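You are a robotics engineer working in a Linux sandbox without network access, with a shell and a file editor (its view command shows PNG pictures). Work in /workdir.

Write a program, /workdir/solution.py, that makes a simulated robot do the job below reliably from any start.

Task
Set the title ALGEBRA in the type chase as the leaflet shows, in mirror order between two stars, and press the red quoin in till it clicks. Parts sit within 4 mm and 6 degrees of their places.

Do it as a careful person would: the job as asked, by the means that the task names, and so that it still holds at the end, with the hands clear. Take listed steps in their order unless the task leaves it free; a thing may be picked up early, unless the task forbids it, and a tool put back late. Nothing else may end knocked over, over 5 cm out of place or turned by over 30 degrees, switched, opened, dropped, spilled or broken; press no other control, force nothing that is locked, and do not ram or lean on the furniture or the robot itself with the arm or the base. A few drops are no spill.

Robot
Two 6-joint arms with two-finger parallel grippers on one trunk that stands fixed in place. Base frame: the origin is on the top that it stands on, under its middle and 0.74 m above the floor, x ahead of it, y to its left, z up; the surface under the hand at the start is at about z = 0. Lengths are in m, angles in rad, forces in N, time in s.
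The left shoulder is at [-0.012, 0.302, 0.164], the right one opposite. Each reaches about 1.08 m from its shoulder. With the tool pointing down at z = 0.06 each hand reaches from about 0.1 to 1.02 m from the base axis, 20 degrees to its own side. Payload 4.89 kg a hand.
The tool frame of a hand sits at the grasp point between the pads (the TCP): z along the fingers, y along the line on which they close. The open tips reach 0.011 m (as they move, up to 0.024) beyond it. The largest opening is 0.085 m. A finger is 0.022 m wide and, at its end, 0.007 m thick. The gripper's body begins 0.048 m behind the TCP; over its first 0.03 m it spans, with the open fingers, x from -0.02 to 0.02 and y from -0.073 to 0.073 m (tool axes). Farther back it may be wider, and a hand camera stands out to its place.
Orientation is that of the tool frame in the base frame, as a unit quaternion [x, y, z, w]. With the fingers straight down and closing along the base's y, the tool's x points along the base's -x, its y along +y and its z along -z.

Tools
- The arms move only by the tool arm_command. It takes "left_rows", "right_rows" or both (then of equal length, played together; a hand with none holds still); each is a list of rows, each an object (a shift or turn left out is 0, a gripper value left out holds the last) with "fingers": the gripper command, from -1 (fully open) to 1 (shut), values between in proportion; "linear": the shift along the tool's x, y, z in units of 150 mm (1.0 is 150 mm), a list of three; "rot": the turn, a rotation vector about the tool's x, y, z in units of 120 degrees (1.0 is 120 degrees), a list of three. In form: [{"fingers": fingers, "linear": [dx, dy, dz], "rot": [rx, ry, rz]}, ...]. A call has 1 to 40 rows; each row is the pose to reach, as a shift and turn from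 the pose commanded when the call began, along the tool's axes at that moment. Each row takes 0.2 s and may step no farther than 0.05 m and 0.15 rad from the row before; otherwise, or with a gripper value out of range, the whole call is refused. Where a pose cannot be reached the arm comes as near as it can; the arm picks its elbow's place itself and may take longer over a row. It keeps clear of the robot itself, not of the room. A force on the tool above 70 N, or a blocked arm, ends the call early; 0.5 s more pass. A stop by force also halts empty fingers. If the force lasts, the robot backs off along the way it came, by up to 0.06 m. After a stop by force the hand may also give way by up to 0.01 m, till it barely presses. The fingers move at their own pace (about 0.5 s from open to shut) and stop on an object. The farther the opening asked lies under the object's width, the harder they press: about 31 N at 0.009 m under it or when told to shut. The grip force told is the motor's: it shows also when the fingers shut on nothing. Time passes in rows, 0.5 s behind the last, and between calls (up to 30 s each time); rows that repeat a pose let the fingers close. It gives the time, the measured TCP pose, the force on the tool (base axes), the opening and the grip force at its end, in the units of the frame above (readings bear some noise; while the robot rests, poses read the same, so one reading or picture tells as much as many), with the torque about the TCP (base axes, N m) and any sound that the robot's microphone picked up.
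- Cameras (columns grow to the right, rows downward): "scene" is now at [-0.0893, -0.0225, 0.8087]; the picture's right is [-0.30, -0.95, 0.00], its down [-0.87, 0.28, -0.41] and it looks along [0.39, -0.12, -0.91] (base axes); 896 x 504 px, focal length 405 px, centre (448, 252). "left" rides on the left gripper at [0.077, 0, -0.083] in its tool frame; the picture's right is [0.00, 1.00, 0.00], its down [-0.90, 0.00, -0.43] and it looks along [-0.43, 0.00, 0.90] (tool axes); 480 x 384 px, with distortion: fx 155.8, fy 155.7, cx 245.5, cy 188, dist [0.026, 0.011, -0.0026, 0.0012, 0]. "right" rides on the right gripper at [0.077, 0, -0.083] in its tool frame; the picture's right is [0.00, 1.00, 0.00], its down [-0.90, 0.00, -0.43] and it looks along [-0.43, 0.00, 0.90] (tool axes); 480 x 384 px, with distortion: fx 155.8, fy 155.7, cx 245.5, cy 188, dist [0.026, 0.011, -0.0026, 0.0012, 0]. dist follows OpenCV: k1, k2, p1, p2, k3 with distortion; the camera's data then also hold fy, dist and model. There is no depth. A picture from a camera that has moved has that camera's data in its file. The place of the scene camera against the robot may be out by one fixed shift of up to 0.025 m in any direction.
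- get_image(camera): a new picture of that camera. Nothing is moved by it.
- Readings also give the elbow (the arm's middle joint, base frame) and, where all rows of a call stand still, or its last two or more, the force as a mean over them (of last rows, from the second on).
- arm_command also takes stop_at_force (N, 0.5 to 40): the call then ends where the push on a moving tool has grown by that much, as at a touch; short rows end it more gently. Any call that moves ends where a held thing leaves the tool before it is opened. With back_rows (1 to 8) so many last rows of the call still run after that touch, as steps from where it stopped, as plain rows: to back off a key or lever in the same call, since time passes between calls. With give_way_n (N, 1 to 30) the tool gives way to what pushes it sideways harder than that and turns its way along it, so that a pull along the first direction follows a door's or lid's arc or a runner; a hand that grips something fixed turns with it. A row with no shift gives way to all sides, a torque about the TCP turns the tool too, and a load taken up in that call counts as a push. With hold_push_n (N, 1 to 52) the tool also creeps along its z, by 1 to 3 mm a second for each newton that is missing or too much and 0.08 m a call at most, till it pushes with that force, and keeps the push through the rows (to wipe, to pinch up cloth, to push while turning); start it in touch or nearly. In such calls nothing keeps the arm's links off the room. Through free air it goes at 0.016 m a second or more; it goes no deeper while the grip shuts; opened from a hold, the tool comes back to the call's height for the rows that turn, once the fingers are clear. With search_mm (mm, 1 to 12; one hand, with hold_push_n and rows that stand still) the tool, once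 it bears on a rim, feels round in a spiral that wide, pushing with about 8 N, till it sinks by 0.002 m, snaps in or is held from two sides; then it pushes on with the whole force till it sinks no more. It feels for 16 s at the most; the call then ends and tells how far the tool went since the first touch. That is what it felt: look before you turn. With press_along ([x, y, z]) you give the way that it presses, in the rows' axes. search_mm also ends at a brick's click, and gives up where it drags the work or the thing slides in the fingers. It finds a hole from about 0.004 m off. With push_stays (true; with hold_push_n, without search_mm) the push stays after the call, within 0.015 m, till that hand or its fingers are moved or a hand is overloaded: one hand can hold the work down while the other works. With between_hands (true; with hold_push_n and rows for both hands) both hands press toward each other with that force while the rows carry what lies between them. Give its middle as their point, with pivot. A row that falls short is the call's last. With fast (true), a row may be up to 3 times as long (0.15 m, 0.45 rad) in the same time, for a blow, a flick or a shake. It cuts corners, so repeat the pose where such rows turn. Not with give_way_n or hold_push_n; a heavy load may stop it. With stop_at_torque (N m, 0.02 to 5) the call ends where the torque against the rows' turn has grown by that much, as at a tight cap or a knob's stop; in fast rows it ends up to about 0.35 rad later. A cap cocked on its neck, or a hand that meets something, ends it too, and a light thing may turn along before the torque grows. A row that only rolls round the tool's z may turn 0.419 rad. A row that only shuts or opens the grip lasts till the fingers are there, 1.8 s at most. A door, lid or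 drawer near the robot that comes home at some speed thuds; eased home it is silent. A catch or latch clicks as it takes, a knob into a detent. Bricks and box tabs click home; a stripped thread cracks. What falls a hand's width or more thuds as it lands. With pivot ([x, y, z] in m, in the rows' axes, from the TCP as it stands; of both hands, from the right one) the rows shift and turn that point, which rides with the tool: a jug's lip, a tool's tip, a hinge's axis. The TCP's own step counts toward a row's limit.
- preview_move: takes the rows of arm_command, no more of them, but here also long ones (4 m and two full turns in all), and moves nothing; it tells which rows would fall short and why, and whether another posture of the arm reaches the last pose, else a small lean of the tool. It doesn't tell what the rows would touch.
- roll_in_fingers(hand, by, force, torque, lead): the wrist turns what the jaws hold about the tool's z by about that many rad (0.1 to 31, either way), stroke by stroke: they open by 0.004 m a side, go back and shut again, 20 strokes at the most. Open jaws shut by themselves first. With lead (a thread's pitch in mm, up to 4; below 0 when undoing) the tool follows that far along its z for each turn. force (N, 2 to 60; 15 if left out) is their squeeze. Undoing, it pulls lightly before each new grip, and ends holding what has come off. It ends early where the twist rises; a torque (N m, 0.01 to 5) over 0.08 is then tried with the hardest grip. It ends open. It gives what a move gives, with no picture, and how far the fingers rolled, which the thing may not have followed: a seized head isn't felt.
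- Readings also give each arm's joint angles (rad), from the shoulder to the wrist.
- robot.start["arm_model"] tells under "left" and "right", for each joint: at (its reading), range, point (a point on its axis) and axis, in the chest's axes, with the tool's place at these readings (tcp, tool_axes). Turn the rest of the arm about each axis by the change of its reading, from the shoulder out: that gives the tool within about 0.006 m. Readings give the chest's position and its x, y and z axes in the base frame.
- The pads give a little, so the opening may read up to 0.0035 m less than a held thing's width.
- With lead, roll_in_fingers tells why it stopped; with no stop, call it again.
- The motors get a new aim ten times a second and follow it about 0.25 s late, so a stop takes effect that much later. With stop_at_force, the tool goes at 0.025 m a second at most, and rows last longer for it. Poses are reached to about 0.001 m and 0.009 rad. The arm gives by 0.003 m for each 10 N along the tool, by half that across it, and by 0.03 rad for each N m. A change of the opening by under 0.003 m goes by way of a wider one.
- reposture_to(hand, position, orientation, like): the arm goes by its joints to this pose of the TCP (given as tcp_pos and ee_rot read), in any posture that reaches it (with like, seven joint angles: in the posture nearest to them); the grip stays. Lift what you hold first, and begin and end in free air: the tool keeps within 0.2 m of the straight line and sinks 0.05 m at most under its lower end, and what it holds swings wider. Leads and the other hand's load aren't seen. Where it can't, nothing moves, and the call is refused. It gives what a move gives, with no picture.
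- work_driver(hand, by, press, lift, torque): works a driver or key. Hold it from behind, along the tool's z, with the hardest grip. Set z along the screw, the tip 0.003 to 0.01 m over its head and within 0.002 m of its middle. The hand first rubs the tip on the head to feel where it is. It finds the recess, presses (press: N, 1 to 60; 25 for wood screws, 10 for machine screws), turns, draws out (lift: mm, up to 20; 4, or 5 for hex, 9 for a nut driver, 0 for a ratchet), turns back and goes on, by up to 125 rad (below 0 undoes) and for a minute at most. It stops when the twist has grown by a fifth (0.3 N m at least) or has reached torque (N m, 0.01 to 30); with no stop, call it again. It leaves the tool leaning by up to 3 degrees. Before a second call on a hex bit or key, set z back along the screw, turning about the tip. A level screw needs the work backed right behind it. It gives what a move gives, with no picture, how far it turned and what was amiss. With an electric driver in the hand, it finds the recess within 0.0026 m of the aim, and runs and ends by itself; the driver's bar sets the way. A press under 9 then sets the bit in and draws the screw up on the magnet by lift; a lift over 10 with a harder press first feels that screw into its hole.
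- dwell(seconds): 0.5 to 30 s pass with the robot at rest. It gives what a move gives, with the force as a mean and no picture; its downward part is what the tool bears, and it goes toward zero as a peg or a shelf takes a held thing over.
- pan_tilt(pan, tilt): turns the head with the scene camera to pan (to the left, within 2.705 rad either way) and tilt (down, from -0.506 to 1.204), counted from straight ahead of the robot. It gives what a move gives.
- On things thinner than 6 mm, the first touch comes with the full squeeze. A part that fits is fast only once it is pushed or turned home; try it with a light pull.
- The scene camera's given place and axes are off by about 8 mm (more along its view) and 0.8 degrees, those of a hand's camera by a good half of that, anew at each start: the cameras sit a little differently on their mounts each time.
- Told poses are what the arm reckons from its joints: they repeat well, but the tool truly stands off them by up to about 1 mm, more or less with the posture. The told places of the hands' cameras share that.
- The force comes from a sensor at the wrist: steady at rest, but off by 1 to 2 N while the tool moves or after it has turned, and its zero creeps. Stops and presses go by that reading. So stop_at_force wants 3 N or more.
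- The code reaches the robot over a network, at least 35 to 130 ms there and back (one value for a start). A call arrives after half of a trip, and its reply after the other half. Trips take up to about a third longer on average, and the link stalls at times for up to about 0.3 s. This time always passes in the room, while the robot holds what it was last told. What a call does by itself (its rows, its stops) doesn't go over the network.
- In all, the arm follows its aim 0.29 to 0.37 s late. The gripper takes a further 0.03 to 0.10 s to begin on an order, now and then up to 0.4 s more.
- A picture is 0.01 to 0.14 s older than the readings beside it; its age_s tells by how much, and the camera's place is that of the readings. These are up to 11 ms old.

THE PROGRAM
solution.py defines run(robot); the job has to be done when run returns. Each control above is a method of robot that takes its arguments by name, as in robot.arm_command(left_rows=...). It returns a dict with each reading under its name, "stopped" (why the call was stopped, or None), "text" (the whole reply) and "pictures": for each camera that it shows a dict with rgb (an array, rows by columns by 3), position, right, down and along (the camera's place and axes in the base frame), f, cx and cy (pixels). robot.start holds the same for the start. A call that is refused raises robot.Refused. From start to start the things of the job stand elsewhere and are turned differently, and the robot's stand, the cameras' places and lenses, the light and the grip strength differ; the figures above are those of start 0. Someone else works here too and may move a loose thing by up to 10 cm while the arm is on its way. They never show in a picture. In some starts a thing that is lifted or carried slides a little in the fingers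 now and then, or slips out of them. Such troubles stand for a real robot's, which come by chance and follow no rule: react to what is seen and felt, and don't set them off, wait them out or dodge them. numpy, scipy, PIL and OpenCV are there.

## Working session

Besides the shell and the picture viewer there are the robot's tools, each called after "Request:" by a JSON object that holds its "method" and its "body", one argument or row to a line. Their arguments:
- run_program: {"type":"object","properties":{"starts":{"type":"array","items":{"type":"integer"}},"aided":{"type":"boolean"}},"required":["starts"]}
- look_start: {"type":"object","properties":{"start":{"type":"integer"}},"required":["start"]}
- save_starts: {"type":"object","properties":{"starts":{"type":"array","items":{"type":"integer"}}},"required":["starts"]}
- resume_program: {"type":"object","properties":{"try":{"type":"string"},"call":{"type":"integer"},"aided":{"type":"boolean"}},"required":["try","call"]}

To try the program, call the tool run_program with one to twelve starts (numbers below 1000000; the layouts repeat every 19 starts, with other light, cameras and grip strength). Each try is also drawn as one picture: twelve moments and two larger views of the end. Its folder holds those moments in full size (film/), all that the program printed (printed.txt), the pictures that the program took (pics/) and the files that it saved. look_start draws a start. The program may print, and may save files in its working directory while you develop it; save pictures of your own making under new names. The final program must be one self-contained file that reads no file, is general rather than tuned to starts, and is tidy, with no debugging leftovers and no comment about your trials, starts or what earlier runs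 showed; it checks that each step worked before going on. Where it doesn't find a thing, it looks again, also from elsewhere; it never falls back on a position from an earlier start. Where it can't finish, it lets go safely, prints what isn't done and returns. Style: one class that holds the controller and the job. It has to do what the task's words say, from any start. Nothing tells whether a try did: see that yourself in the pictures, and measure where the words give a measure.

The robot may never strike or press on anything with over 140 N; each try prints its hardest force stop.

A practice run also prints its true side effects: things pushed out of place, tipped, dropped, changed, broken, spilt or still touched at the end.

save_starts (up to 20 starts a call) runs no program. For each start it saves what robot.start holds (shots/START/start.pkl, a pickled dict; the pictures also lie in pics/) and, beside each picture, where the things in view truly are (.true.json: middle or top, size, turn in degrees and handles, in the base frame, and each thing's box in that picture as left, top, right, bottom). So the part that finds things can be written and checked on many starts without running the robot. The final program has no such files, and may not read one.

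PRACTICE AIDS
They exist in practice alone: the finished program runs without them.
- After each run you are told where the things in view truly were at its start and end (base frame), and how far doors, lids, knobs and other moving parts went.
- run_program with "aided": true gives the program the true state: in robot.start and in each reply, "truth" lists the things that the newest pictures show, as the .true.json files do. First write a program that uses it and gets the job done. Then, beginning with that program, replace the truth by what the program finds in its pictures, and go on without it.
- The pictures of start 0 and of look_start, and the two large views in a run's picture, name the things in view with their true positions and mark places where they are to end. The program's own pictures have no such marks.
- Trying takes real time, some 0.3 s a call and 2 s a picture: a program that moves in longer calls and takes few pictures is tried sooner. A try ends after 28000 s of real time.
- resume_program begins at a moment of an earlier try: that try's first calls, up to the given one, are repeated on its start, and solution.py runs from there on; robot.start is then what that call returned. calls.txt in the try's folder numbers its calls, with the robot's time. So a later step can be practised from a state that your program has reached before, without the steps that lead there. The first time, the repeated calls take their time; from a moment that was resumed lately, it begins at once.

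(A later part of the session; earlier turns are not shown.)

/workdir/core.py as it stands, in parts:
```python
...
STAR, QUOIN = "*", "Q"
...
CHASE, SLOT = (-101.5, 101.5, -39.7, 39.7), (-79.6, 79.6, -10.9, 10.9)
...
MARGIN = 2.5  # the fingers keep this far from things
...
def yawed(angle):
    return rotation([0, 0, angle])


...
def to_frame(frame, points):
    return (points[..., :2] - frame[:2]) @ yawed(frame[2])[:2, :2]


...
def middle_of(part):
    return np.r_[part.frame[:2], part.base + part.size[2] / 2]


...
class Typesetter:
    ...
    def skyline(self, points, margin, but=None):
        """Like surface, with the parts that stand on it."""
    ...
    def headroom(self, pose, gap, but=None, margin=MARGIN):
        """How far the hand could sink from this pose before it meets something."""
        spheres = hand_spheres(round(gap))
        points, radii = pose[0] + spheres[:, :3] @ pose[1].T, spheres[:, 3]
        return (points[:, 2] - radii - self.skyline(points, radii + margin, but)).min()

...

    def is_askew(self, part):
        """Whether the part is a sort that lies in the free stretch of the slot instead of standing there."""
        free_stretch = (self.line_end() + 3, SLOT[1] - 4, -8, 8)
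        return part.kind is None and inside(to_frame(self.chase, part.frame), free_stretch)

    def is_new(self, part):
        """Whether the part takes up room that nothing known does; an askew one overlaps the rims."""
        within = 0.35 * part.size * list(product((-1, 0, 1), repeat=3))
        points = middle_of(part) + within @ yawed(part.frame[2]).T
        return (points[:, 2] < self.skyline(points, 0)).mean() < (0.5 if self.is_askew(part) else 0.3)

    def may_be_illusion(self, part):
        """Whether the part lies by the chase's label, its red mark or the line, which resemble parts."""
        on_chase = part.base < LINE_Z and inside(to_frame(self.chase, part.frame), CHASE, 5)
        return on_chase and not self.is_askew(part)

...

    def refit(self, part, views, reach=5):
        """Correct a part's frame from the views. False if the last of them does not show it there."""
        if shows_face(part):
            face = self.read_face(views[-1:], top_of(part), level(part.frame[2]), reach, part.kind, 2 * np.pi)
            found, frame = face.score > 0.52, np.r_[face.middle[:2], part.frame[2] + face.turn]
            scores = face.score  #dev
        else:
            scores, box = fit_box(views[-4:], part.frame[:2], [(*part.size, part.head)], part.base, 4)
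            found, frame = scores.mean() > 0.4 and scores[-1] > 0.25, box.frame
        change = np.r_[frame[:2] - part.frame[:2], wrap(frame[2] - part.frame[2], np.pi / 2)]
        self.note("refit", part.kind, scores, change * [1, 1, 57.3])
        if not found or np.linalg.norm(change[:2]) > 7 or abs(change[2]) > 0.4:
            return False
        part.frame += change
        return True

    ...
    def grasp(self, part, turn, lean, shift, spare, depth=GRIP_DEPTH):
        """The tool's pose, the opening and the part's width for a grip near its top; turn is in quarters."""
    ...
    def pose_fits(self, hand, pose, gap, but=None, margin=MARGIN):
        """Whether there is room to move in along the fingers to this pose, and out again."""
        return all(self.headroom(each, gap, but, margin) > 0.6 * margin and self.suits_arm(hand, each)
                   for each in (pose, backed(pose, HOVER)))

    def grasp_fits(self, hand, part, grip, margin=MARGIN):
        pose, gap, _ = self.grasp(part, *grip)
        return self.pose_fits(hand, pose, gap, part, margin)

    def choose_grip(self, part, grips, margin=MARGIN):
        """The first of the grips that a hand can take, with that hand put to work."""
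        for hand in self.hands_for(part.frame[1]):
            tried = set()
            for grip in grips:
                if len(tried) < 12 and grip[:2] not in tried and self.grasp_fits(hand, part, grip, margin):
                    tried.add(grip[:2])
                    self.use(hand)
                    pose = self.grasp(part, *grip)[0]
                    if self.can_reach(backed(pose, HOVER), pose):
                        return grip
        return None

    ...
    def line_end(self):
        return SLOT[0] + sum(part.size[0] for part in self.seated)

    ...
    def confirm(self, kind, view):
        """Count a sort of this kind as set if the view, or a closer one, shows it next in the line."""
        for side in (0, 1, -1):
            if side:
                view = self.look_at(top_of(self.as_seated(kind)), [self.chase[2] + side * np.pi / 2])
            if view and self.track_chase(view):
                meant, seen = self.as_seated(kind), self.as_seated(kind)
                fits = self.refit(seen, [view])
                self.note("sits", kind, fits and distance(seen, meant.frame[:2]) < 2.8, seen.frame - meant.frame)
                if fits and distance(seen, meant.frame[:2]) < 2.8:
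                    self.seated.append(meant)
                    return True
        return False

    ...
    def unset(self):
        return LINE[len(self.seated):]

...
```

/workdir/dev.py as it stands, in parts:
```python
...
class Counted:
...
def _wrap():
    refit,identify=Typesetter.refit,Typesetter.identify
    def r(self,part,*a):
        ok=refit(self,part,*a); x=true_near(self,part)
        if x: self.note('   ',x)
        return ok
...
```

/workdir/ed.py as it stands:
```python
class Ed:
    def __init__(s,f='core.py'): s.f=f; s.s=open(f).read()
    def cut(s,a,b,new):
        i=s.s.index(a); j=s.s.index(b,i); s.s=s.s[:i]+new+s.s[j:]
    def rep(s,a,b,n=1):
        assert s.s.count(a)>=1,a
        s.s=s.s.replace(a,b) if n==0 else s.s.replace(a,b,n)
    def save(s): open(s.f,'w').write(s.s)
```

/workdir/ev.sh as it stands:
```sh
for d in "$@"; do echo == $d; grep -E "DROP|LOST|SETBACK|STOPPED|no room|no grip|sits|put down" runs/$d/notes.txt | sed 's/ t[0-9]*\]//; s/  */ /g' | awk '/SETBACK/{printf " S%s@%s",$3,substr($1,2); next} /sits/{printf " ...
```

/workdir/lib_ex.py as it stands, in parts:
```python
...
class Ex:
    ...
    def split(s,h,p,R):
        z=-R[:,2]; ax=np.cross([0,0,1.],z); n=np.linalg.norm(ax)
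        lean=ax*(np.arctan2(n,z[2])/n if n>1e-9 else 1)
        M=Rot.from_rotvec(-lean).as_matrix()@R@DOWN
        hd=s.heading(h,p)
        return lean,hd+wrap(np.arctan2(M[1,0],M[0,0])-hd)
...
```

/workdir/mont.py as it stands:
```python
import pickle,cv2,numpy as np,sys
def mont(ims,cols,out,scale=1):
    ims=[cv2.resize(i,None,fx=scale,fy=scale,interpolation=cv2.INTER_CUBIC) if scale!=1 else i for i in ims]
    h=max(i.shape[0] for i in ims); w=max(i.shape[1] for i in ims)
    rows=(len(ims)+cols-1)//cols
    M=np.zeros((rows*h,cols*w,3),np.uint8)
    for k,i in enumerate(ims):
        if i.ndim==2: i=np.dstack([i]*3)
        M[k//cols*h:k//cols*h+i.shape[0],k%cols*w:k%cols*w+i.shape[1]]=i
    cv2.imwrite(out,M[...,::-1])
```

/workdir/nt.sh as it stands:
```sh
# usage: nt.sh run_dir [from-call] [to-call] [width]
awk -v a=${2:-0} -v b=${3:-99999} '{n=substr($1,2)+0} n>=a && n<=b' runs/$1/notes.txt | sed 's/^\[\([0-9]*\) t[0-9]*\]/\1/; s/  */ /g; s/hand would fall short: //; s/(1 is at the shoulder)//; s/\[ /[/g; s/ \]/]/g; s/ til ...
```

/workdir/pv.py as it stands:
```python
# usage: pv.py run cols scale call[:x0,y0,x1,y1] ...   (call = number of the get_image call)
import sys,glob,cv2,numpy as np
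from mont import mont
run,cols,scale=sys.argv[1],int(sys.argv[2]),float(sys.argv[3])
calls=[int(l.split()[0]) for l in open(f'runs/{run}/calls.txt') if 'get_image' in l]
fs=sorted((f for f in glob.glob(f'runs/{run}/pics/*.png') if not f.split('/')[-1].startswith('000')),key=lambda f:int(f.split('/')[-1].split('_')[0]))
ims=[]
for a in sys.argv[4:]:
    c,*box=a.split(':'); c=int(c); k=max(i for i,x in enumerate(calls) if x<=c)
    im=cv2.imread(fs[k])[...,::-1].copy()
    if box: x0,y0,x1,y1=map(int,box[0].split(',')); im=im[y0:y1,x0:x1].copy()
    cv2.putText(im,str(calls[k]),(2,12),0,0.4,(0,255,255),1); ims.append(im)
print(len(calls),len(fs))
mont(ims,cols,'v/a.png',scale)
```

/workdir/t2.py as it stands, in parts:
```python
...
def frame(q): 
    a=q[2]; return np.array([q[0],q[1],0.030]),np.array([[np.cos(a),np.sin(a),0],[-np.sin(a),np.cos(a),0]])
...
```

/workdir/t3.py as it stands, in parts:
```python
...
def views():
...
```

```bash
cd /workdir && sh nt.sh 023_start14 822 900 170 | grep -v -E "^[0-9]+ (preview)" | head -30; echo; sh nt.sh 023_start12 164 170 170; sh nt.sh 023_start12 521 600 170 | head -30; cat > t57.py <<'EOF'
import glob,re,numpy as np
good,bad=[],[]
for f in sorted(glob.glob('runs/01[4-9]_*/notes.txt')+glob.glob('runs/02*/notes.txt')):
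    L=open(f).read().split('\n')
    for i,l in enumerate(L):
        if ' sits ' in l and 'True' in l and 'true' in L[i-1]:
            s=float(L[i-2].split('refit')[1].split()[1]); tilt=int(L[i-1].split('tilt')[1]); k=l.split('sits')[1].split()[0]
            (good if tilt<5 and f'true {k}' in L[i-1] else bad).append((s,k,f[5:17],l.split()[0]))
print(len(good),sorted(good)[:14]); print(sorted(bad))
EOF
python3 t57.py
```

```text
822 DROP * slot [60.37 5.55]
825 track left [0.29 0.07 0.13] [0.08 -0.17 0.72] 132 146
825 refit * 0.53 [1.54 -6.21 -23.43] | true * off [-0.7 -2.3 3.5] yaw 1 tilt 49
825 sits * False [0. 0. 0.]
829 track right [-0.36 -0.63 0.01] [-0.04 -0.26 -0.24] 64 70
829 refit * 0.34 [3.97 6.29 -0.94] | true * off [-0.4 -1.7 3.5] yaw 1 tilt 49
829 sits * False [0. 0. 0.]
832 track right [-0.24 0.2 -0.28] [-0.16 -0.18 0.3] 72 75
832 refit * 0.41 [3.71 -0.74 -13.23] | true * off [0.1 -1.9 3.5] yaw 1 tilt 49
832 sits * False [0. 0. 0.]
838 face [335.86 -134.09] * 0.79 [327.03 -136.26 43.] 91.18 | * true * off [9. 0.3 3.5] yaw -0 tilt 49
838 SETBACK 1
863 refind 0.84 [0. 0. 0.]
863 trace [250.5 3.5] 1.28
869 face [250.5 3.5] A 0.94 [247.36 3.79 35.] 315.44 | A true A off [0.6 -0.8 0.5] yaw -0
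871 PICK right * [327.03 -136.26 1.59] (2.0, 0.0, -6.0, 7.0, 10.5)
873 refit * 0.83 [-0.42 -0.56 -4.84] | true * off [9.4 0.8 3.5] yaw 5 tilt 49
876 gripped 25.00 21.10 [1.07 0.71 4.7]
878 put down [256.5 -136.5 12.]
880 put at [-0.55 0.13 1.2]
888 face [256.5 -136.5] * 0.90 [252.11 -135.25 35.] 25.73 | * true * off [0.9 -0.7 0.5] yaw -1
891 nick -1 0.89 0.48
892 PICK right * [252.11 -135.25 0.45] (0.0, 0.0, 5.8, 7.0)
894 refit * 0.87 [0.84 -0.09 0.01] | true * off [0. -0.7 0.5] yaw -1
897 gripped 21.10 21.10 [0.22 -0.08 -0.3]
900 refit * 0.86 [-0.48 -0.92 -0.64] | true * off [1. 0.5 0.3] yaw 1
900 track right [-3.08 -0.27 -1.47] [0.1 -0.04 -0.] 112 117

164 DROP * slot [-69. -6.64]
167 track left [0.15 0.04 -0.01] [0.19 -0.08 -0.19] 132 151
167 refit * 0.68 [-0.64 1.5 -2.83] | true * off [1.6 -5.6 3.5] yaw 3 tilt 43
167 sits * True [-0.64 1.5 -0.05]
167 EMPTY look
521 DROP * slot [62.36 2.57]
524 track left [-0.17 0.35 0.07] [-0.07 0.12 0.86] 111 139
524 refit * 0.45 [0.93 -4.87 -3.44] | true * off [-0.5 -5.5 3.5] yaw -0 tilt 48
524 sits * False [0. 0. 0.]
528 track right [0.6 0.72 0.04] [0.18 -0.45 -0.27] 66 73
528 refit * 0.47 [3.73 4.94 12.78] | true * off [-1.1 -6.2 3.5] yaw -0 tilt 48
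528 sits * False [0. 0. 0.]
531 track right [0.29 0.09 -0.31] [-0.16 -0.26 0.36] 81 82
531 refit * 0.37 [4.32 -4.65 10.86] | true * off [-1.1 -6.3 3.5] yaw 0 tilt 48
531 sits * False [0. 0. 0.]
537 face [337.09 -134.74] * 0.78 [327.72 -141.02 43.] 87.60 | * true * off [8.3 0. 3.5] yaw 2 tilt 48
537 SETBACK 1
562 refind 0.84 [0. 0. 1.]
562 trace [422.5 22.5] 1.24
568 face [422.5 22.5] A 0.95 [426.52 20.88 35.] 225.53 | A true A off [0.5 1.1 0.5] yaw 0
570 PICK right * [327.72 -141.02 1.53] (2.0, 0.0, -3.0, 7.0, 10.5)
572 refit * 0.75 [-0.67 -0.23 0.84] | true * off [8.9 0.3 3.5] yaw 2 tilt 48
575 gripped 25.50 21.10 [1.83 0.55 2.3]
577 put down [256.5 -137.5 12.]
579 put at [-0.14 0.26 0.2]
587 face [256.5 -137.5] * 0.89 [255.52 -137.62 35.] 201.97 | * true * off [-0.5 -0.4 0.5] yaw 0
590 nick -1 0.89 -0.00
593 nick 1 0.87 0.86
594 PICK right * [255.52 -137.62 6.67] (0.0, 0.0, 5.8, 7.0)
596 refit * 0.91 [-0.2 -0.17 0.45] | true * off [-0.3 -0.2 0.5] yaw -0
599 gripped 21.30 21.10 [-0.08 -0.52 0.3]Traceback (most recent call last):
  File "/workdir/t57.py", line 7, in <module>
    s=float(L[i-2].split('refit')[1].split()[1]); tilt=int(L[i-1].split('tilt')[1]); k=l.split('sits')[1].split()[0]
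ValueError: could not convert string to float: '[1.22]'
```

```bash
cd /workdir && sed -i "s/if ' sits ' in l and 'True' in l and 'true' in L\[i-1\]:/if ' sits ' in l and 'True' in l and 'true' in L[i-1] and 'sits Q' not in l:/" t57.py && python3 t57.py; python3 pv.py 023_start12 3 2.5 167:170,60,330,220 629:170,110,330,270 626:170,110,330,270
```

```text
278 [(0.57, 'A', '022_start17/', '[1202'), (0.58, '*', '023_start14/', '[1051'), (0.67, '*', '023_start14/', '[915'), (0.77, '*', '023_start12/', '[2733'), (0.78, '*', '015_start5/n', '[476'), (0.8, '*', '015_start10/', '[148'), (0.8, '*', '016_start2/n', '[166'), (0.8, 'A', '015_start10/', '[227'), (0.81, '*', '020_start6/n', '[169'), (0.82, '*', '022_start17/', '[1195'), (0.82, 'L', '015_start5/n', '[435'), (0.83, '*', '016_start6/n', '[159'), (0.83, 'A', '015_start5/n', '[458'), (0.84, '*', '016_start11/', '[647')]
[(0.55, '*', '022_start14/', '[1734'), (0.68, '*', '023_start12/', '[167')]
741 741
```

View /workdir/v/a.png

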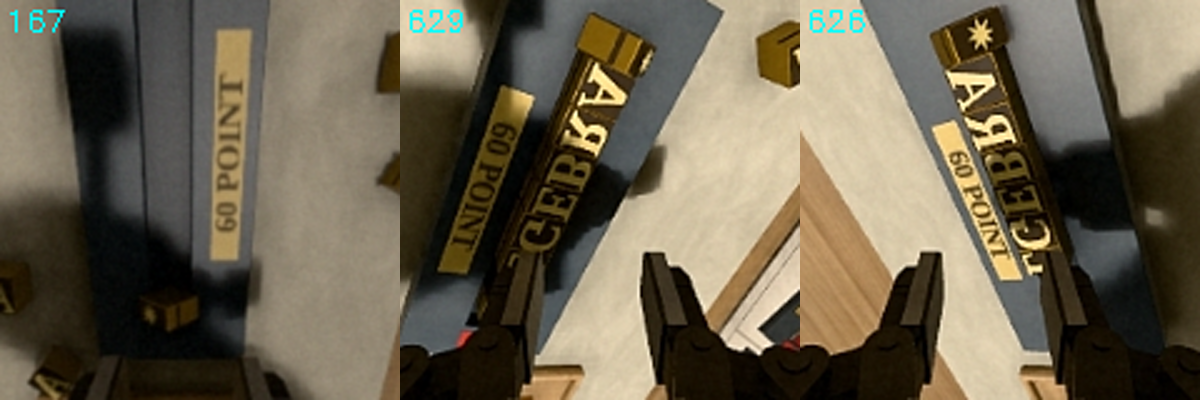

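```bash
cd /workdir && sh nt.sh 023_start12 629 1310 160 | grep -E "PICK|SETB|gripped|no grip|no room|LOST|sits|\| . true|None true" | cut -c1-135 | head -70; echo; sh nt.sh 023_start12 2545 2665 160 | grep -v -E "track|preview|trace" | cut -c1-150 | head -30
```

```text
629 sits * False [1.36 -4.33 0.02]
629 SETBACK 1
656 PICK right * [333.15 -134.72 -1.6] (0.0, 0.0, 0.0, 7.0, 10.5)
661 gripped 21.30 21.10 [0.02 -0.03 -0.1]
673 face [416.5 -137.5] * 0.88 [416.81 -137.48 35.] 22.20 | * true * off [0.2 0.5 0.5] yaw -0
674 PICK right A [333.53 -119.52 -1.6] (0.0, 0.0, 0.0, 7.0, 10.5)
676 SETBACK 2
708 boxes 0.57 [21 17 23]@22 0.66 [23 21 13]@30x | None true L off [0.5 8.8 -1.4] yaw -95
715 PICK right L [333.93 -103.38 -1.6] (2.0, 0.0, 0.0, 7.0, 10.5)
720 gripped 21.30 21.10 [-0.18 0.24 0.2]
732 face [256.5 -97.5] G 0.94 [269.28 -84.7 35.] 225.10 | G true G off [-0.3 -0.3 0.5] yaw -0
733 PICK right G [334.35 -86.63 -1.6] (2.0, 0.0, 0.0, 7.0, 10.5)
735 SETBACK 3
773 face [258.5 -107.5] L 0.93 [257.06 -96.98 35.] 226.19 | L true L off [-0.1 -0. 0.5] yaw -0
838 PICK right E [334.78 -69.29 -1.6] (0.0, 0.0, 0.0, 7.0, 10.5)
843 gripped 21.30 21.10 [-0.42 0.3 0.]
855 face [416.5 -77.5] E 0.94 [416.6 -77.64 35.] 22.46 | E true E off [-0.6 0.6 0.5] yaw 1
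856 PICK right B [335.18 -53.34 -1.6] (2.0, 0.0, 0.0, 7.0, 10.5)
858 SETBACK 4
890 boxes 0.60 [23 21 13]@20 0.63 [23 21 13]@30 0.33 [13 21 34]@20? 0.34 [13 21 34]@33? | None true R off [0.4 2. -4.7] yaw -92
896 face [400.5 -81.5] B 0.96 [401.99 -83.69 35.] 22.50 | B true B off [0. -0.3 0.5] yaw 0
902 face [270.5 -83.5] G 0.92 [269.22 -84.75 35.] 224.08 | G true G off [-0.2 -0.2 0.5] yaw 1
908 face [422.5 22.5] A 0.95 [426.67 22.09 35.] 225.53 | A true A off [0.3 -0.1 0.5] yaw 0
914 face [416.5 -135.5] * 0.88 [416.83 -137.44 35.] 201.89 | * true * off [0.2 0.4 0.5] yaw 0
920 face [338.5 -9.5] A 0.95 [336.24 -18.51 43.] 269.23 | A true A off [-0.2 -0.5 0.5] yaw -0
926 face [256.5 -107.5] L 0.93 [256.68 -96.61 35.] 225.40 | L true L off [0.3 -0.4 0.5] yaw 1
932 face [380.5 -247.5] P 0.90 [381.42 -246.93 39.] 268.16 | P true P off [-0.4 -0.1 0.5] yaw -0
939 face [318.5 92.5] F 0.89 [313.14 92.01 39.] 269.28 | F true F off [-0.1 1. 0.5] yaw 1
946 boxes 0.38 [23 21 19]@18 1.16 [13 21 34]@16 | Q true Q off [0. 0.5 -0.1] yaw 0
952 face [420.5 -69.5] E 0.91 [416.52 -77.78 35.] 22.84 | E true E off [-0.5 0.8 0.5] yaw 0
1025 boxes 0.53 [21 17 23]@20 0.42 [23 13 21]@30 | None true * off [-1.1 3.4 3.1] yaw -67 tilt 45
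1038 PICK fish left 41.21 (2, 0, 0, 7, np.float64(20.912337304341694))
1043 gripped 21.30 31.21 [0.38 -0.15 0.3]
1055 face [256.5 -17.5] R 0.94 [258.59 -21.17 35.] 135.57 | R true R off [0.4 1.2 0.5] yaw -1
1056 PICK left A [336.24 -18.51 4.7] (0.0, 0.0, 0.0, 7.0, 10.5)
1061 gripped 21.30 21.10 [1.03 -0.51 1.8]
1073 face [246.5 42.5] A 0.93 [245.68 41.79 35.] 315.38 | A true A off [0.3 1.2 0.5] yaw -0
1074 PICK fish left 12.00 (2, 0, 0, 7, np.float64(20.912337304341694))
1079 gripped 27.60 31.21 [-0.37 -0.86 4.3]
1091 SETBACK 5
1129 boxes 0.57 [23 13 21]@16 | None true * off [-0.5 0.2 0.4] yaw 89 tilt 90
1137 PICK right * [416.83 -137.44 6.67] (0.0, 0.0, 5.8, 7.0)
1142 gripped 21.30 21.10 [0.45 0.13 0.5]
1157 sits * True [-0.24 -0.65 0.02]
1158 PICK right A [426.67 22.09 3.94] (2.0, 0.0, 3.0, 7.0)
1163 gripped 21.30 21.10 [0.17 -0.1 0.3]
1178 sits A True [-0.3 0.26 -0.]
1179 PICK right R [258.59 -21.17 2.37] (2.0, 0.0, 3.5, 7.0)
1184 gripped 21.30 21.10 [-0.4 -0.22 0.2]
1199 sits R True [-0.21 -0.68 0.01]
1200 PICK right B [401.99 -83.69 0.39] (0.0, 0.0, 3.8, 7.0)
1205 gripped 21.30 21.10 [-0.15 -0.02 -0.1]
1214 sits B True [0.24 -0.2 0.]
1215 PICK right E [416.52 -77.78 0.4] (0.0, 0.0, 4.25, 7.0)
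1217 SETBACK 1
1278 face [328.5 -71.5] E 0.93 [334.85 -69.37 43.] 269.17 | E true E off [0.2 0.4 0.5] yaw -0
1279 PICK right E [334.85 -69.37 4.7] (0.0, 0.0, 0.0, 7.0, 10.5)
1284 gripped 21.30 21.10 [0.02 0.03 -0.8]
1296 face [416.5 -77.5] E 0.93 [416.14 -77.96 35.] 22.37 | E true E off [-0.1 -0. 0.5] yaw -0
1297 PICK right E [416.14 -77.96 0.39] (1.0, 0.0, 0.0, 7.0, 10.5)
1301 no grip [0.03 0.27 10.2] stopped in row 5 (right hand): the force on the tool changed by as much as was asked; the commanded pose 
1302 SETBACK 2

2547 refit A 0.94 [0.7 -0.62 -0.27] | true A off [-0.5 0.7 -0.1] yaw 0
2549 enter 0 0 [-0.02 -0.7] 20.30 [0.5, -0.2, 0.5] [0.03, 0.06, 0.01]
2550 slid [-0.42 -0.55] [-0.3, -1.8, -1.0]
2553 refit A 0.96 [0.02 -0.13 0.31] | true A off [-0.5 0.3 0.5] yaw -0
2553 sits A True [0.02 -0.13 0.01]
2556 nick -1 0.12 -0.00
2560 nick 1 0.38 0.00
2561 PICK right * [416.65 -137.61 3.52] (1.0, 0.0, 0.0, 7.0, 10.5)
2564 refit * 0.10 [7.54 -3.74 -22.95] | true * off [-82.6 2.6 8.5] yaw 67
2564 SETBACK 1
2589 refind 0.83 [0. 0. 0.]
2596 face [416.65 -137.61] L 0.09 [419.77 -137.8 35.] 347.67
2596 boxes 0.06 [23 21 16]@12
2599 line []
2605 face [334.5 -151.5] L 0.45 [322.11 -165.3 53.] 262.64
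2605 boxes 0.70 [23 21 13]@20 0.65 [23 21 16]@32 | None true * off [0.4 13.5 5.4] yaw 1
2606 PICK fish right 23.40 (2, 0, 0, 7, np.float64(20.912337304341694))
2611 gripped 0.00 31.21 [0.02 -0.22 0.]
2612 no grip [0.02 -0.22 0.] None
2613 SETBACK 2
2638 refind 0.81 [-3.09 -1.3 -3.]
2645 face [333.56 -148.51] * 0.64 [327.29 -135.02 43.] 243.49
2645 boxes 0.67 [23 21 13]@20 0.64 [23 21 13]@30 | None true * off [0.6 13.7 5.2] yaw -4
2646 PICK fish right 21.38 (2, 0, 0, 7, np.float64(20.912337304341694))
2651 gripped 21.30 31.21 [-0.18 0.28 0.1]
2653 put down [246.5 -157.5 12.]
2655 put at [0.72 0.41 -0.1]
2663 face [246.5 -157.5] G 0.53 [257.93 -168.04 35.] 186.62
2663 boxes 0.50 [21 13 23]@12
2663 SETBACK 3
```

```bash
cd /workdir && cat > e58.py <<'EOF'
from ed import Ed
e=Ed()
e.cut('''    def is_askew(self, part):''','''    def may_be_illusion''','''    def is_askew(self, part):
        """Whether the part is a sort that has fallen into the free stretch of the slot or leans on its rim."""
        u, v = to_frame(self.chase, part.frame)
        leaning = 3 < abs(v) < 13 if part.upright else abs(v) < 8
        return part.kind != QUOIN and leaning and self.line_end() + 3 < u < SLOT[1] - 4

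    def is_new(self, part):
        """Whether the part takes up room that nothing known does; an askew one overlaps the rims."""
        if any(np.linalg.norm(middle_of(part) - middle_of(other)) < 9 for other in self.loose):
            return False
        within = 0.35 * part.size * list(product((-1, 0, 1), repeat=3))
        points = middle_of(part) + within @ yawed(part.frame[2]).T
        return (points[:, 2] < self.skyline(points, 0)).mean() < (0.5 if self.is_askew(part) else 0.3)

''')
e.rep('''    def refit(self, part, views, reach=5):
        """Correct a part's frame from the views. False if the last of them does not show it there."""
''','''    def refit(self, part, views, reach=5, likeness=0.52):
        """Correct a part's frame from the views. False if the last of them does not show it there."""
''')
e.rep("face.score > 0.52,","face.score > likeness,")
e.rep("fits = self.refit(seen, [view])","fits = self.refit(seen, [view], likeness=0.74)")
e.cut('''    def grasp_fits(self, hand''','''    def choose_grip''','''    def grasp_fits(self, hand, part, grip, margin=MARGIN):
        """Whether there is room for the grip, and the closing fingers catch nothing but the part."""
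        pose, gap, width = self.grasp(part, *grip)
        return self.headroom(pose, width, part, margin) > 0 and self.pose_fits(hand, pose, gap, part, margin)

''')
e.save()
d=Ed('dev.py'); d.rep("def r(self,part,*a):\n        ok=refit(self,part,*a)","def r(self,part,*a,**k):\n        ok=refit(self,part,*a,**k)"); d.save()
EOF
python3 e58.py && cat core.py dev.py stress2.py > solution.py && python3 -c "import solution"
```

```text
(no output)
```

Request:
{"method": "run_program", "body": {
  "starts": [1,12,18],
  "aided": true
}}

```text
start 1: the program ran to its end; ended at 2172 s after 1577 calls; force stops 0; side effects: none; picture: runs/024_start1/film.png
truly, at the start (base frame, m): star ornament middle [0.242, -0.064, 0.024], turned -55.0 degrees; brass a letter middle [0.34, -0.273, 0.028], turned 68.0 degrees; brass r letter middle [0.284, -0.348, 0.012], turned -161.0 degrees; brass b letter middle [0.231, 0.027, 0.024], turned -133.0 degrees; brass e letter middle [0.469, -0.059, 0.024], turned 49.0 degrees; brass g letter middle [0.406, 0.353, 0.024], turned -43.0 degrees; brass l letter middle [0.271, 0.361, 0.024], turned 74.0 degrees; brass a letter middle [0.259, 0.097, 0.024], turned 136.0 degrees; star ornament middle [0.435, 0.159, 0.024], turned 115.0 degrees; quoin middle [0.358, -0.22, 0.033], turned -29.0 degrees; leaflet middle [0.626, -0.028, 0.133], turned -89.0 degrees; brass p letter middle [0.381, -0.147, 0.028], turned -92.0 degrees; brass f letter middle [0.313, 0.193, 0.028], turned -90.0 degrees; type chase middle [0.337, 0.023, 0.021], turned -90.0 degrees; cream work board middle [0.357, 0.023, 0.011], turned -90.0 degrees
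truly, at the end (base frame, m): star ornament middle [0.337, 0.097, 0.032], turned -90.0 degrees; brass a letter middle [0.337, -0.019, 0.032], turned -90.0 degrees; brass r letter middle [0.337, 0.064, 0.032], turned -90.0 degrees; brass b letter middle [0.337, 0.047, 0.032], turned -90.0 degrees; brass e letter middle [0.337, 0.031, 0.032], turned -90.0 degrees; brass g letter middle [0.337, 0.014, 0.032], turned -90.0 degrees; brass l letter middle [0.338, -0.003, 0.032], turned -90.0 degrees; brass a letter middle [0.337, 0.082, 0.032], turned -90.0 degrees; star ornament middle [0.337, -0.034, 0.032], turned -90.0 degrees; quoin middle [0.337, -0.05, 0.037], turned 90.0 degrees; yellow duster middle [0.513, -0.643, 0.024], its own corners [[0.42, -0.615, 0.007], [0.454, -0.665, 0.006], [0.565, -0.722, 0.006], [0.52, -0.542, 0.016]], 25% lying open; rag tray middle [0.387, -0.632, 0.007], turned -90.0 degrees; blue paste cloth middle [0.282, -0.62, 0.027], its own corners [[0.343, -0.62, 0.015], [0.302, -0.696, 0.006], [0.351, -0.654, 0.006], [0.242, -0.529, 0.001]], 20% lying open; brass f letter middle [0.313, 0.193, 0.028], turned -90.0 degrees; brass p letter middle [0.381, -0.147, 0.028], turned -92.0 degrees
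The line is set and the quoin has clicked.
Times that a part slipped out of the fingers: 11
calls 1577 pics 406 t 2172 cpu 164

start 12: the program ran to its end; ended at 1302 s after 948 calls; force stops 0; side effects: none; picture: runs/024_start12/film.png
truly, at the start (base frame, m): star ornament middle [0.273, -0.028, 0.024], turned 169.0 degrees; brass a letter middle [0.423, -0.015, 0.024], turned 176.0 degrees; brass r letter middle [0.235, -0.112, 0.024], turned 179.0 degrees; brass b letter middle [0.222, -0.067, 0.024], turned 63.0 degrees; brass e letter middle [0.442, -0.277, 0.024], turned -10.0 degrees; brass g letter middle [0.425, 0.257, 0.024], turned 148.0 degrees; brass l letter middle [0.464, -0.18, 0.024], turned 69.0 degrees; brass a letter middle [0.405, 0.038, 0.024], turned -129.0 degrees; star ornament middle [0.318, 0.222, 0.028], turned 94.0 degrees; quoin middle [0.297, -0.261, 0.033], turned 165.0 degrees; leaflet middle [0.644, -0.103, 0.133], turned -88.0 degrees; brass f letter middle [0.313, 0.093, 0.028], turned -90.0 degrees; brass p letter middle [0.381, -0.247, 0.028], turned -92.0 degrees; cream work board middle [0.357, -0.077, 0.011], turned -90.0 degrees; type chase middle [0.337, -0.077, 0.021], turned -90.0 degrees
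truly, at the end (base frame, m): star ornament middle [0.337, -0.003, 0.032], turned -90.0 degrees; brass a letter middle [0.337, -0.018, 0.032], turned -90.0 degrees; brass r letter middle [0.337, -0.036, 0.032], turned -90.0 degrees; brass b letter middle [0.337, -0.053, 0.032], turned -90.0 degrees; brass e letter middle [0.337, -0.069, 0.032], turned -90.0 degrees; brass g letter middle [0.337, -0.086, 0.032], turned -90.0 degrees; brass l letter middle [0.337, -0.103, 0.032], turned -90.0 degrees; brass a letter middle [0.337, -0.119, 0.032], turned -91.0 degrees; star ornament middle [0.337, -0.135, 0.032], turned -90.0 degrees; quoin middle [0.337, -0.15, 0.037], turned 90.0 degrees; brass p letter middle [0.381, -0.247, 0.028], turned -92.0 degrees; yellow duster middle [0.513, -0.743, 0.024], its own corners [[0.42, -0.715, 0.007], [0.454, -0.765, 0.006], [0.565, -0.822, 0.006], [0.52, -0.642, 0.016]], 25% lying open
The line is set and the quoin has clicked.
Times that a part slipped out of the fingers: 5
calls 948 pics 245 t 1302 cpu 111

start 18: the program ran to its end; ended at 1762 s after 1305 calls; force stops 0; side effects: none; picture: runs/024_start18/film.png
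truly, at the start (base frame, m): star ornament middle [0.235, -0.275, 0.012], turned 100.0 degrees; brass a letter middle [0.399, -0.244, 0.024], turned -19.0 degrees; brass r letter middle [0.414, 0.164, 0.024], turned -22.0 degrees; brass e letter middle [0.323, -0.302, 0.012], turned 15.0 degrees; brass g letter middle [0.294, 0.36, 0.028], turned 147.0 degrees; brass l letter middle [0.405, 0.306, 0.024], turned -54.0 degrees; brass a letter middle [0.366, 0.428, 0.012], turned -72.0 degrees; star ornament middle [0.2, 0.141, 0.024], turned -159.0 degrees; quoin middle [0.274, -0.09, 0.033], turned 104.0 degrees; leaflet middle [0.583, 0.006, 0.133], turned -90.0 degrees; brass p letter middle [0.331, -0.097, 0.028], turned -92.0 degrees
truly, at the end (base frame, m): star ornament middle [0.287, 0.015, 0.032], turned -89.0 degrees; brass a letter middle [0.287, 0.131, 0.032], turned -90.0 degrees; brass r letter middle [0.287, 0.114, 0.032], turned -90.0 degrees; brass b letter middle [0.287, 0.097, 0.032], turned -90.0 degrees; brass e letter middle [0.287, 0.081, 0.032], turned -90.0 degrees; brass g letter middle [0.287, 0.064, 0.032], turned -90.0 degrees; brass l letter middle [0.287, 0.047, 0.032], turned -90.0 degrees; brass a letter middle [0.287, 0.031, 0.032], turned -90.0 degrees; star ornament middle [0.287, 0.147, 0.032], turned -90.0 degrees; quoin middle [0.287, 0.0, 0.037], turned 91.0 degrees; yellow duster middle [0.463, -0.593, 0.024], its own corners [[0.37, -0.565, 0.007], [0.404, -0.615, 0.006], [0.515, -0.672, 0.006], [0.47, -0.492, 0.016]], 25% lying open; rag tray middle [0.337, -0.582, 0.007], turned -90.0 degrees; blue paste cloth middle [0.232, -0.57, 0.027], its own corners [[0.293, -0.57, 0.015], [0.252, -0.646, 0.006], [0.301,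 -0.604, 0.006], [0.192, -0.479, 0.001]], 20% lying open; brass f letter middle [0.263, 0.243, 0.028], turned -90.0 degrees
The line is set and the quoin has clicked.
Times that a part slipped out of the fingers: 9
calls 1305 pics 318 t 1762 cpu 145
```

```bash
cd /workdir; sh ev.sh 024_start1 024_start12 024_start18; for r in 024_start1 024_start12 024_start18; do sh nt.sh $r 0 9999 150 | grep -A3 "PICK fish" | grep -E "gripped|no grip" | awk '{printf "%s:%s ",$1,$3}'; echo; done
```

```text
== 024_start1
 *+ A+ put S1@225 put R+
300 DROP B slot [-22.87 5.96] | B- B- B- S1@315 put STOP@366 nogrip@366 S2@367 put put
429 LOST B [248.9 51.8 91. ] 0.00 | S3@429 put put B+
558 DROP E slot [-5.75 -5.33] | E- E- E- S1@573 put put E+
672 DROP G slot [13.64 5.21] | G- G- G- S1@687 put put G+ put
798 LOST L [352.8 304.7 96.1] 0.00 | S1@798 put
861 LOST L [388.1 338.9 83.9] 0.00 | S2@861 put
916 LOST L [387.7 303.5 94.7] 0.00 | S3@916 put
963 LOST L [364.7 292.4 98.7] 0.00 | S4@963 put L+
1169 LOST A [ 339.8 -268.5 96.3] 0.00 | S1@1169 put
1243 DROP A slot [45.17 5.76] | A- A- A- S2@1258 put put A+
1357 DROP fake seat * | put *+ A+ R+ B+ E+ G+ L+ A+ *- *- *- S1@1377
1434 DROP * slot [61.59 6.14] | *- *- *- S2@1449 put put *+
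1540 DROP FALSE part None [7.4 0.79] [23. 21.1 13. ] 20.24 | *- *+ A+ R+ B+ E+ G+ L+ A+ *+
== 024_start12
 *+ A+
207 DROP R slot [-36.56 4.05] | R- R- R- S1@222 put put R+
334 DROP B slot [-20.7 -5.86] | B- B- B- S1@349 put put B+ E+
471 DROP G slot [11.51 2.47] | G- G- G- S1@487 put put G+ L+
613 DROP A slot [43.56 1.7 ] | A- A- A- S1@628 put put A+
725 DROP fake seat * | put *+ A+ R+ B+ E+ G+ L+ A+ *- *- *- S1@746 *+
816 DROP FALSE part None [6.89 0.95] [23. 21.1 13. ] 20.10 | *+ A+ R+ B+ E+ G+ L+ A+ *+
829 DROP Q slot [72.52 -3.25] | S1@837 put put *+ A+ R+ B+ E+ G+ L+ A+ *+
== 024_start18

155 DROP * slot [-68.93 -6.42] | *- *- *- S1@170 put
226 LOST * [ 232.8 -257.3 82.6] 0.00 | S2@226 put *+ A+ R+ put B+
432 DROP E slot [-6.31 5.78] | E- E- E- S1@448 put put put E+ G+ L+ put
659 DROP A slot [44.84 7.04] | A- A- A- S1@674 put put put
750 LOST A [188.2 27.7 98.1] 0.00 | S2@750
797 LOST A [183.8 -11. 92.2] 0.00 | S3@797 A+ put put
905 DROP fake seat * | put *+ A+ R+ B+ E+ G+ L+ A+ *- *- *- S1@926
981 DROP * slot [62.22 4.89] | *- *- *- S2@996 put put *+ *- *+ A+ R+ B+ E+ G+ L+ A+ *+
1116 DROP Q slot [70.86 -6.81] | S1@1124 put put *+ A+ R+ B+ E+ G+ L+ A+ *+
1212 LOST Q [332.7 17.9 109. ] 0.00 | S2@1212 put *+ A+ R+ B+ E+ G+ L+ A+ *+
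346:30.70 604:30.70 718:30.70 1289:30.70 1480:26.70 
268:30.40 381:30.80 519:30.80 660:30.80 
202:30.80 480:30.80 705:30.80 1027:30.80 
```

```bash
cd /workdir && sh nt.sh 024_start1 205 260 170 | grep -v -E "track|preview" | head -16; echo ...; sh nt.sh 024_start1 340 440 190 | grep -v -E "track|preview" | head -34
```

```text
207 put at [0.52 -0.47 -0.09]
215 face [305.49 -216.83] R 0.93 [305.96 -216.63 39.] 0.13 | R true R off [1. -1.4 0.5] yaw -0
216 PICK right R [305.96 -216.63 0.] (2.0, 0.0, 3.5, 7.0)
219 refit R 0.90 [0.03 0.03 -0.67] | true R off [1. -1.4 0.5] yaw 1
222 gripped 21.10 21.10 [-0.39 0.13 0.4]
225 refit R 0.47 [-0.02 -5.35 2.74] | true R off [0.9 -0.7 0.6] yaw -0
225 SETBACK 1
226 put down [416.71 62.69 12.]
228 put at [0.29 0.21 1.3]
237 face [416.71 62.69] R 0.95 [418.72 63.15 35.] 224.71 | R true R off [-0.7 -1.1 0.5] yaw 0
...
340 refind 0.86 [0. 0. 0.]
341 PICK fish right 12.74 (2, 0, 0, 7, np.float64(20.912337304341694))
346 gripped 30.70 31.21 [0.16 -0.03 -0.1]
348 put down [256.63 43.39 12.]
350 put at [0.18 0.01 0.2]
358 face [256.63 43.39] L 0.44 [246.46 43.03 35.] 44.04
358 boxes 0.78 [23 17 21]@12 | None true B off [0.8 -1.1 0.4] yaw 88 tilt 90
362 side 136.77 B 0.91 [-1.75 0.89 -0.02]
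362 refit B [0.91 0.63 0.7] [0.14 -0.08 3.06] | true B off [0.6 -1. 0.4] yaw 85 tilt 90
363 PICK left B [252.38 51.03 2.44] (2.0, -0.6, 2.5, 7.0)
365 refit B [0.85 0.52 0.86 0.96] [0.78 0.57 -5.21] | true B off [-0.2 -1.6 0.4] yaw 90 tilt 90
366 STOPPED lbow: [0.0548, 0.4149, 0.589] left hand out of reach, approached as far as the arm can: row 1 (row 1: the arm would meet the robot's body; short by 0.
366 no grip [-20.78 14.07 37.24] None
367 SETBACK 2
392 refind 0.86 [3. -0. 0.]
399 face [252.38 51.03] L 0.37 [261.91 54.2 35.] 221.08
399 boxes 0.62 [23 21 19]@13 | None true B off [1.6 1.5 0.8] yaw -179 tilt 90
400 PICK left None [251.44 48.46 0.76] (3.0, 0.0, 0.0, 7.0, 10.5)
402 refit None [0.59 0.63 0.5] [0.26 -0.07 -0.45] | true B off [1.3 1.6 0.8] yaw -178 tilt 90
405 gripped 16.40 23.00 [0.4 -0.09 0.06]
407 put down [246.54 23.43 12.]
409 put at [0.21 0.42 0.94]
417 face [246.54 23.43] L 0.42 [239.02 32.01 35.] 315.16
417 boxes 0.85 [23 17 21]@12 | None true B off [-1.6 -0.6 0.4] yaw 92 tilt 90
420 side 133.14 B 0.94 [0.22 -1.44 0.]
420 refit B [0.82 0.92 0.74] [-0.37 0.45 1.23] | true B off [-1.2 -1.1 0.4] yaw 91 tilt 90
421 PICK left B [247.2 25.08 2.35] (2.0, -0.6, 2.5, 7.0)
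423 refit B [0.82 0.92 0.72 1.] [-0.01 -0.11 1.13] | true B off [-1.2 -1. 0.4] yaw 89 tilt 90
426 gripped 16.40 16.40 [0.36 0.08 -0.31]
428 put down [236.71 63.48 12.]
429 LOST B [248.9 51.8 91.] 0.00
429 STOPPED stopped in row 19 (left hand): the held thing left the tool; the commanded pose is now the measured one
429 SETBACK 3
```

```bash
cd /workdir && cat > e59.py <<'EOF'
from ed import Ed
e=Ed()
e.cut('''    def is_askew(self, part):''','''    def is_new(self, part):''','''    def is_askew(self, part):
        """Whether the part is a sort that has fallen into the free stretch of the slot or leans on a rim."""
        if part.kind == QUOIN or len(self.unset()) < 2:
            return False
        u, v = to_frame(self.chase, part.frame)
        return self.line_end() + 3 < u < SLOT[1] - 4 and (3 < abs(v) < 13 if part.upright else abs(v) < 8)

''')
e.save()
EOF
python3 e59.py && cp core.py core_v5.py && cat core.py dev.py stress.py > solution.py && python3 -c "import solution"
```

```text
(no output)
```

Request:
{"method": "run_program", "body": {
  "starts": [4,8,16,10],
  "aided": true
}}

```text
start 4: the program ran to its end; ended at 1676 s after 1095 calls; force stops 0; side effects: none; picture: runs/025_start4/film.png
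truly, at the start (base frame, m): star ornament middle [0.351, -0.006, 0.024], turned 108.0 degrees; brass a letter middle [0.336, -0.311, 0.024], turned 0.0 degrees; brass r letter middle [0.196, -0.111, 0.024], turned 126.0 degrees; brass b letter middle [0.185, 0.39, 0.008], turned 166.0 degrees; brass e letter middle [0.182, -0.17, 0.024], turned 89.0 degrees; brass g letter middle [0.195, 0.307, 0.024], turned -16.0 degrees; brass l letter middle [0.351, -0.085, 0.024], turned 42.0 degrees; brass a letter middle [0.43, 0.139, 0.024], turned 31.0 degrees; star ornament middle [0.19, 0.082, 0.024], turned 142.0 degrees; quoin middle [0.263, -0.202, 0.033], turned -90.0 degrees; leaflet middle [0.586, -0.001, 0.133], turned -93.0 degrees; brass f letter middle [0.263, 0.193, 0.028], turned -90.0 degrees; cream work board middle [0.307, 0.023, 0.011], turned -90.0 degrees; type chase middle [0.287, 0.023, 0.021], turned -90.0 degrees; brass p letter middle [0.331, -0.147, 0.028], turned -92.0 degrees
truly, at the end (base frame, m): star ornament middle [0.287, -0.035, 0.032], turned -90.0 degrees; brass a letter middle [0.287, -0.019, 0.032], turned -90.0 degrees; brass r letter middle [0.287, 0.064, 0.032], turned -90.0 degrees; brass b letter middle [0.287, 0.047, 0.032], turned -90.0 degrees; brass e letter middle [0.287, 0.032, 0.032], turned -90.0 degrees; brass g letter middle [0.287, 0.014, 0.032], turned -90.0 degrees; brass l letter middle [0.287, -0.003, 0.032], turned -90.0 degrees; brass a letter middle [0.287, 0.082, 0.032], turned -90.0 degrees; star ornament middle [0.287, 0.097, 0.032], turned -90.0 degrees; quoin middle [0.287, -0.05, 0.037], turned 89.0 degrees; yellow duster middle [0.464, -0.643, 0.024], its own corners [[0.371, -0.615, 0.007],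 [0.405, -0.665, 0.006], [0.515, -0.721, 0.006], [0.47, -0.542, 0.016]], 25% lying open; rag tray middle [0.337, -0.632, 0.007], turned -90.0 degrees; blue paste cloth middle [0.232, -0.62, 0.027], its own corners [[0.294, -0.62, 0.015], [0.252, -0.696, 0.006], [0.301, -0.654, 0.006], [0.192, -0.529, 0.001]], 20% lying open
The line is set and the quoin has clicked.
Times that a part slipped out of the fingers: 5
calls 1095 pics 267 t 1676 cpu 120

start 8: the program ran to its end; ended at 2051 s after 1532 calls; force stops 0; side effects: none; picture: runs/025_start8/film.png
truly, at the start (base frame, m): star ornament middle [0.47, -0.402, 0.024], turned -99.0 degrees; brass a letter middle [0.48, -0.081, 0.024], turned -125.0 degrees; brass r letter middle [0.406, -0.444, 0.009], turned 89.0 degrees; brass b letter middle [0.37, 0.252, 0.024], turned -169.0 degrees; brass e letter middle [0.415, -0.058, 0.024], turned 76.0 degrees; brass g letter middle [0.388, 0.109, 0.028], turned -158.0 degrees; brass l letter middle [0.465, -0.201, 0.024], turned -20.0 degrees; brass a letter middle [0.262, 0.249, 0.024], turned -48.0 degrees; star ornament middle [0.452, -0.039, 0.024], turned 14.0 degrees; quoin middle [0.323, -0.263, 0.033], turned -42.0 degrees; leaflet middle [0.631, -0.119, 0.133], turned -90.0 degrees; type chase middle [0.337, -0.077, 0.021], turned -90.0 degrees; cream work board middle [0.357, -0.077, 0.011], turned -90.0 degrees; brass f letter middle [0.313, 0.093, 0.028], turned -90.0 degrees; brass p letter middle [0.381, -0.247, 0.028], turned -92.0 degrees; blue paste cloth middle [0.282, -0.72, 0.027], its own corners [[0.344, -0.72, 0.015], [0.302, -0.796, 0.006], [0.351, -0.754, 0.006], [0.242, -0.629, 0.001]], 20% lying open
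truly, at the end (base frame, m): star ornament middle [0.336, -0.135, 0.032], turned -90.0 degrees; brass a letter middle [0.337, -0.119, 0.032], turned -90.0 degrees; brass r letter middle [0.337, -0.036, 0.032], turned -90.0 degrees; brass b letter middle [0.337, -0.053, 0.032], turned -90.0 degrees; brass e letter middle [0.336, -0.068, 0.032], turned -90.0 degrees; brass g letter middle [0.336, -0.086, 0.032], turned -90.0 degrees; brass l letter middle [0.337, -0.102, 0.032], turned -90.0 degrees; brass a letter middle [0.337, -0.018, 0.032], turned -90.0 degrees; star ornament middle [0.337, -0.003, 0.032], turned -90.0 degrees; quoin middle [0.337, -0.149, 0.038], turned 90.0 degrees; brass p letter middle [0.381, -0.244, 0.028], turned -97.0 degrees; yellow duster middle [0.514, -0.743, 0.024], its own corners [[0.421, -0.715, 0.007], [0.455, -0.765, 0.006], [0.565, -0.821, 0.006], [0.52, -0.642, 0.016]], 25% lying open
The line is set and the quoin has clicked.
Times that a part slipped out of the fingers: 14
calls 1532 pics 402 t 2051 cpu 170

start 16: the program ran to its end; ended at 1345 s after 939 calls; force stops 0; side effects: none; picture: runs/025_start16/film.png
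truly, at the start (base frame, m): star ornament middle [0.265, -0.027, 0.024], turned -138.0 degrees; brass a letter middle [0.243, -0.073, 0.024], turned 140.0 degrees; brass r letter middle [0.256, -0.145, 0.024], turned -48.0 degrees; brass b letter middle [0.252, 0.044, 0.024], turned -149.0 degrees; brass e letter middle [0.456, -0.259, 0.024], turned 82.0 degrees; brass g letter middle [0.379, 0.389, 0.01], turned 46.0 degrees; brass l letter middle [0.217, 0.174, 0.024], turned 82.0 degrees; brass a letter middle [0.22, 0.23, 0.024], turned 130.0 degrees; star ornament middle [0.457, -0.011, 0.024], turned 12.0 degrees; quoin middle [0.308, -0.169, 0.033], turned 0.0 degrees; leaflet middle [0.629, 0.066, 0.133], turned -92.0 degrees; brass f letter middle [0.313, 0.193, 0.028], turned -90.0 degrees; type chase middle [0.337, 0.023, 0.021], turned -90.0 degrees; cream work board middle [0.357, 0.023, 0.011], turned -90.0 degrees; yellow duster middle [0.514, -0.643, 0.024], its own corners [[0.421, -0.615, 0.007], [0.455, -0.665, 0.006], [0.565, -0.721, 0.006], [0.52, -0.542, 0.016]], 25% lying open
truly, at the end (base frame, m): star ornament middle [0.337, -0.034, 0.032], turned -89.0 degrees; brass a letter middle [0.337, 0.081, 0.032], turned -89.0 degrees; brass r letter middle [0.337, 0.064, 0.032], turned -89.0 degrees; brass b letter middle [0.337, 0.047, 0.032], turned -89.0 degrees; brass e letter middle [0.338, 0.031, 0.032], turned -89.0 degrees; brass g letter middle [0.337, 0.014, 0.032], turned -89.0 degrees; brass l letter middle [0.337, -0.003, 0.032], turned -89.0 degrees; brass a letter middle [0.337, -0.019, 0.032], turned -89.0 degrees; star ornament middle [0.337, 0.097, 0.032], turned -89.0 degrees; quoin middle [0.338, -0.05, 0.037],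 turned -90.0 degrees; yellow duster middle [0.514, -0.643, 0.024], its own corners [[0.421, -0.615, 0.007], [0.455, -0.665, 0.006], [0.565, -0.721, 0.006], [0.52, -0.542, 0.016]], 25% lying open; rag tray middle [0.387, -0.632, 0.007], turned -90.0 degrees; blue paste cloth middle [0.282, -0.62, 0.027], its own corners [[0.344, -0.62, 0.015], [0.302, -0.696, 0.006], [0.351, -0.654, 0.006], [0.242, -0.529, 0.001]], 20% lying open; brass f letter middle [0.311, 0.195, 0.028], turned -88.0 degrees; brass p letter middle [0.381, -0.147, 0.028], turned -92.0 degrees
The line is set and the quoin has clicked.
Times that a part slipped out of the fingers: 5
calls 939 pics 228 t 1345 cpu 91

start 10: the program ran to its end; ended at 3323 s after 2428 calls; force stops 0; side effects: none; picture: runs/025_start10/film.png
truly, at the start (base frame, m): star ornament middle [0.2, -0.231, 0.024], turned 106.0 degrees; brass a letter middle [0.218, 0.03, 0.024], turned -179.0 degrees; brass r letter middle [0.41, 0.048, 0.024], turned 27.0 degrees; brass b letter middle [0.281, 0.299, 0.024], turned 96.0 degrees; brass e letter middle [0.38, -0.15, 0.024], turned 4.0 degrees; brass g letter middle [0.296, 0.351, 0.012], turned 176.0 degrees; brass l letter middle [0.422, 0.241, 0.024], turned -154.0 degrees; brass a letter middle [0.358, 0.335, 0.009], turned -6.0 degrees; star ornament middle [0.388, -0.067, 0.024], turned -57.0 degrees; quoin middle [0.32, -0.271, 0.033], turned -173.0 degrees; leaflet middle [0.576, -0.012, 0.133], turned -89.0 degrees; brass p letter middle [0.331, -0.197, 0.028], turned -92.0 degrees; brass f letter middle [0.263, 0.143, 0.028], turned -90.0 degrees; cream work board middle [0.307, -0.027, 0.011], turned -90.0 degrees; type chase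 middle [0.287, -0.027, 0.021], turned -90.0 degrees
truly, at the end (base frame, m): star ornament middle [0.287, -0.084, 0.032], turned -90.0 degrees; brass a letter middle [0.287, 0.032, 0.032], turned -90.0 degrees; brass r letter middle [0.287, 0.014, 0.032], turned -90.0 degrees; brass b letter middle [0.287, -0.003, 0.032], turned -90.0 degrees; brass e letter middle [0.287, -0.019, 0.032], turned -90.0 degrees; brass g letter middle [0.287, -0.036, 0.032], turned -90.0 degrees; brass l letter middle [0.287, -0.053, 0.032], turned -90.0 degrees; brass a letter middle [0.287, -0.069, 0.032], turned -90.0 degrees; star ornament middle [0.287, 0.047, 0.032], turned -90.0 degrees; quoin middle [0.198, 0.02, 0.023], turned 96.0 degrees; yellow duster middle [0.464, -0.693, 0.024], its own corners [[0.371, -0.665, 0.007], [0.405, -0.715, 0.006], [0.515, -0.771, 0.006], [0.47, -0.592, 0.016]], 25% lying open; brass p letter middle [0.331, -0.197, 0.028], turned -92.0 degrees; rag tray middle [0.337, -0.682, 0.007], turned -90.0 degrees; blue paste cloth middle [0.232, -0.67, 0.027], its own corners [[0.294, -0.67, 0.015], [0.252, -0.746, 0.006], [0.301, -0.704, 0.006], [0.192, -0.579, 0.001]], 20% lying open
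Not done: still to be set: Q
Times that a part slipped out of the fingers: 5
calls 2428 pics 655 t 3323 cpu 317
```

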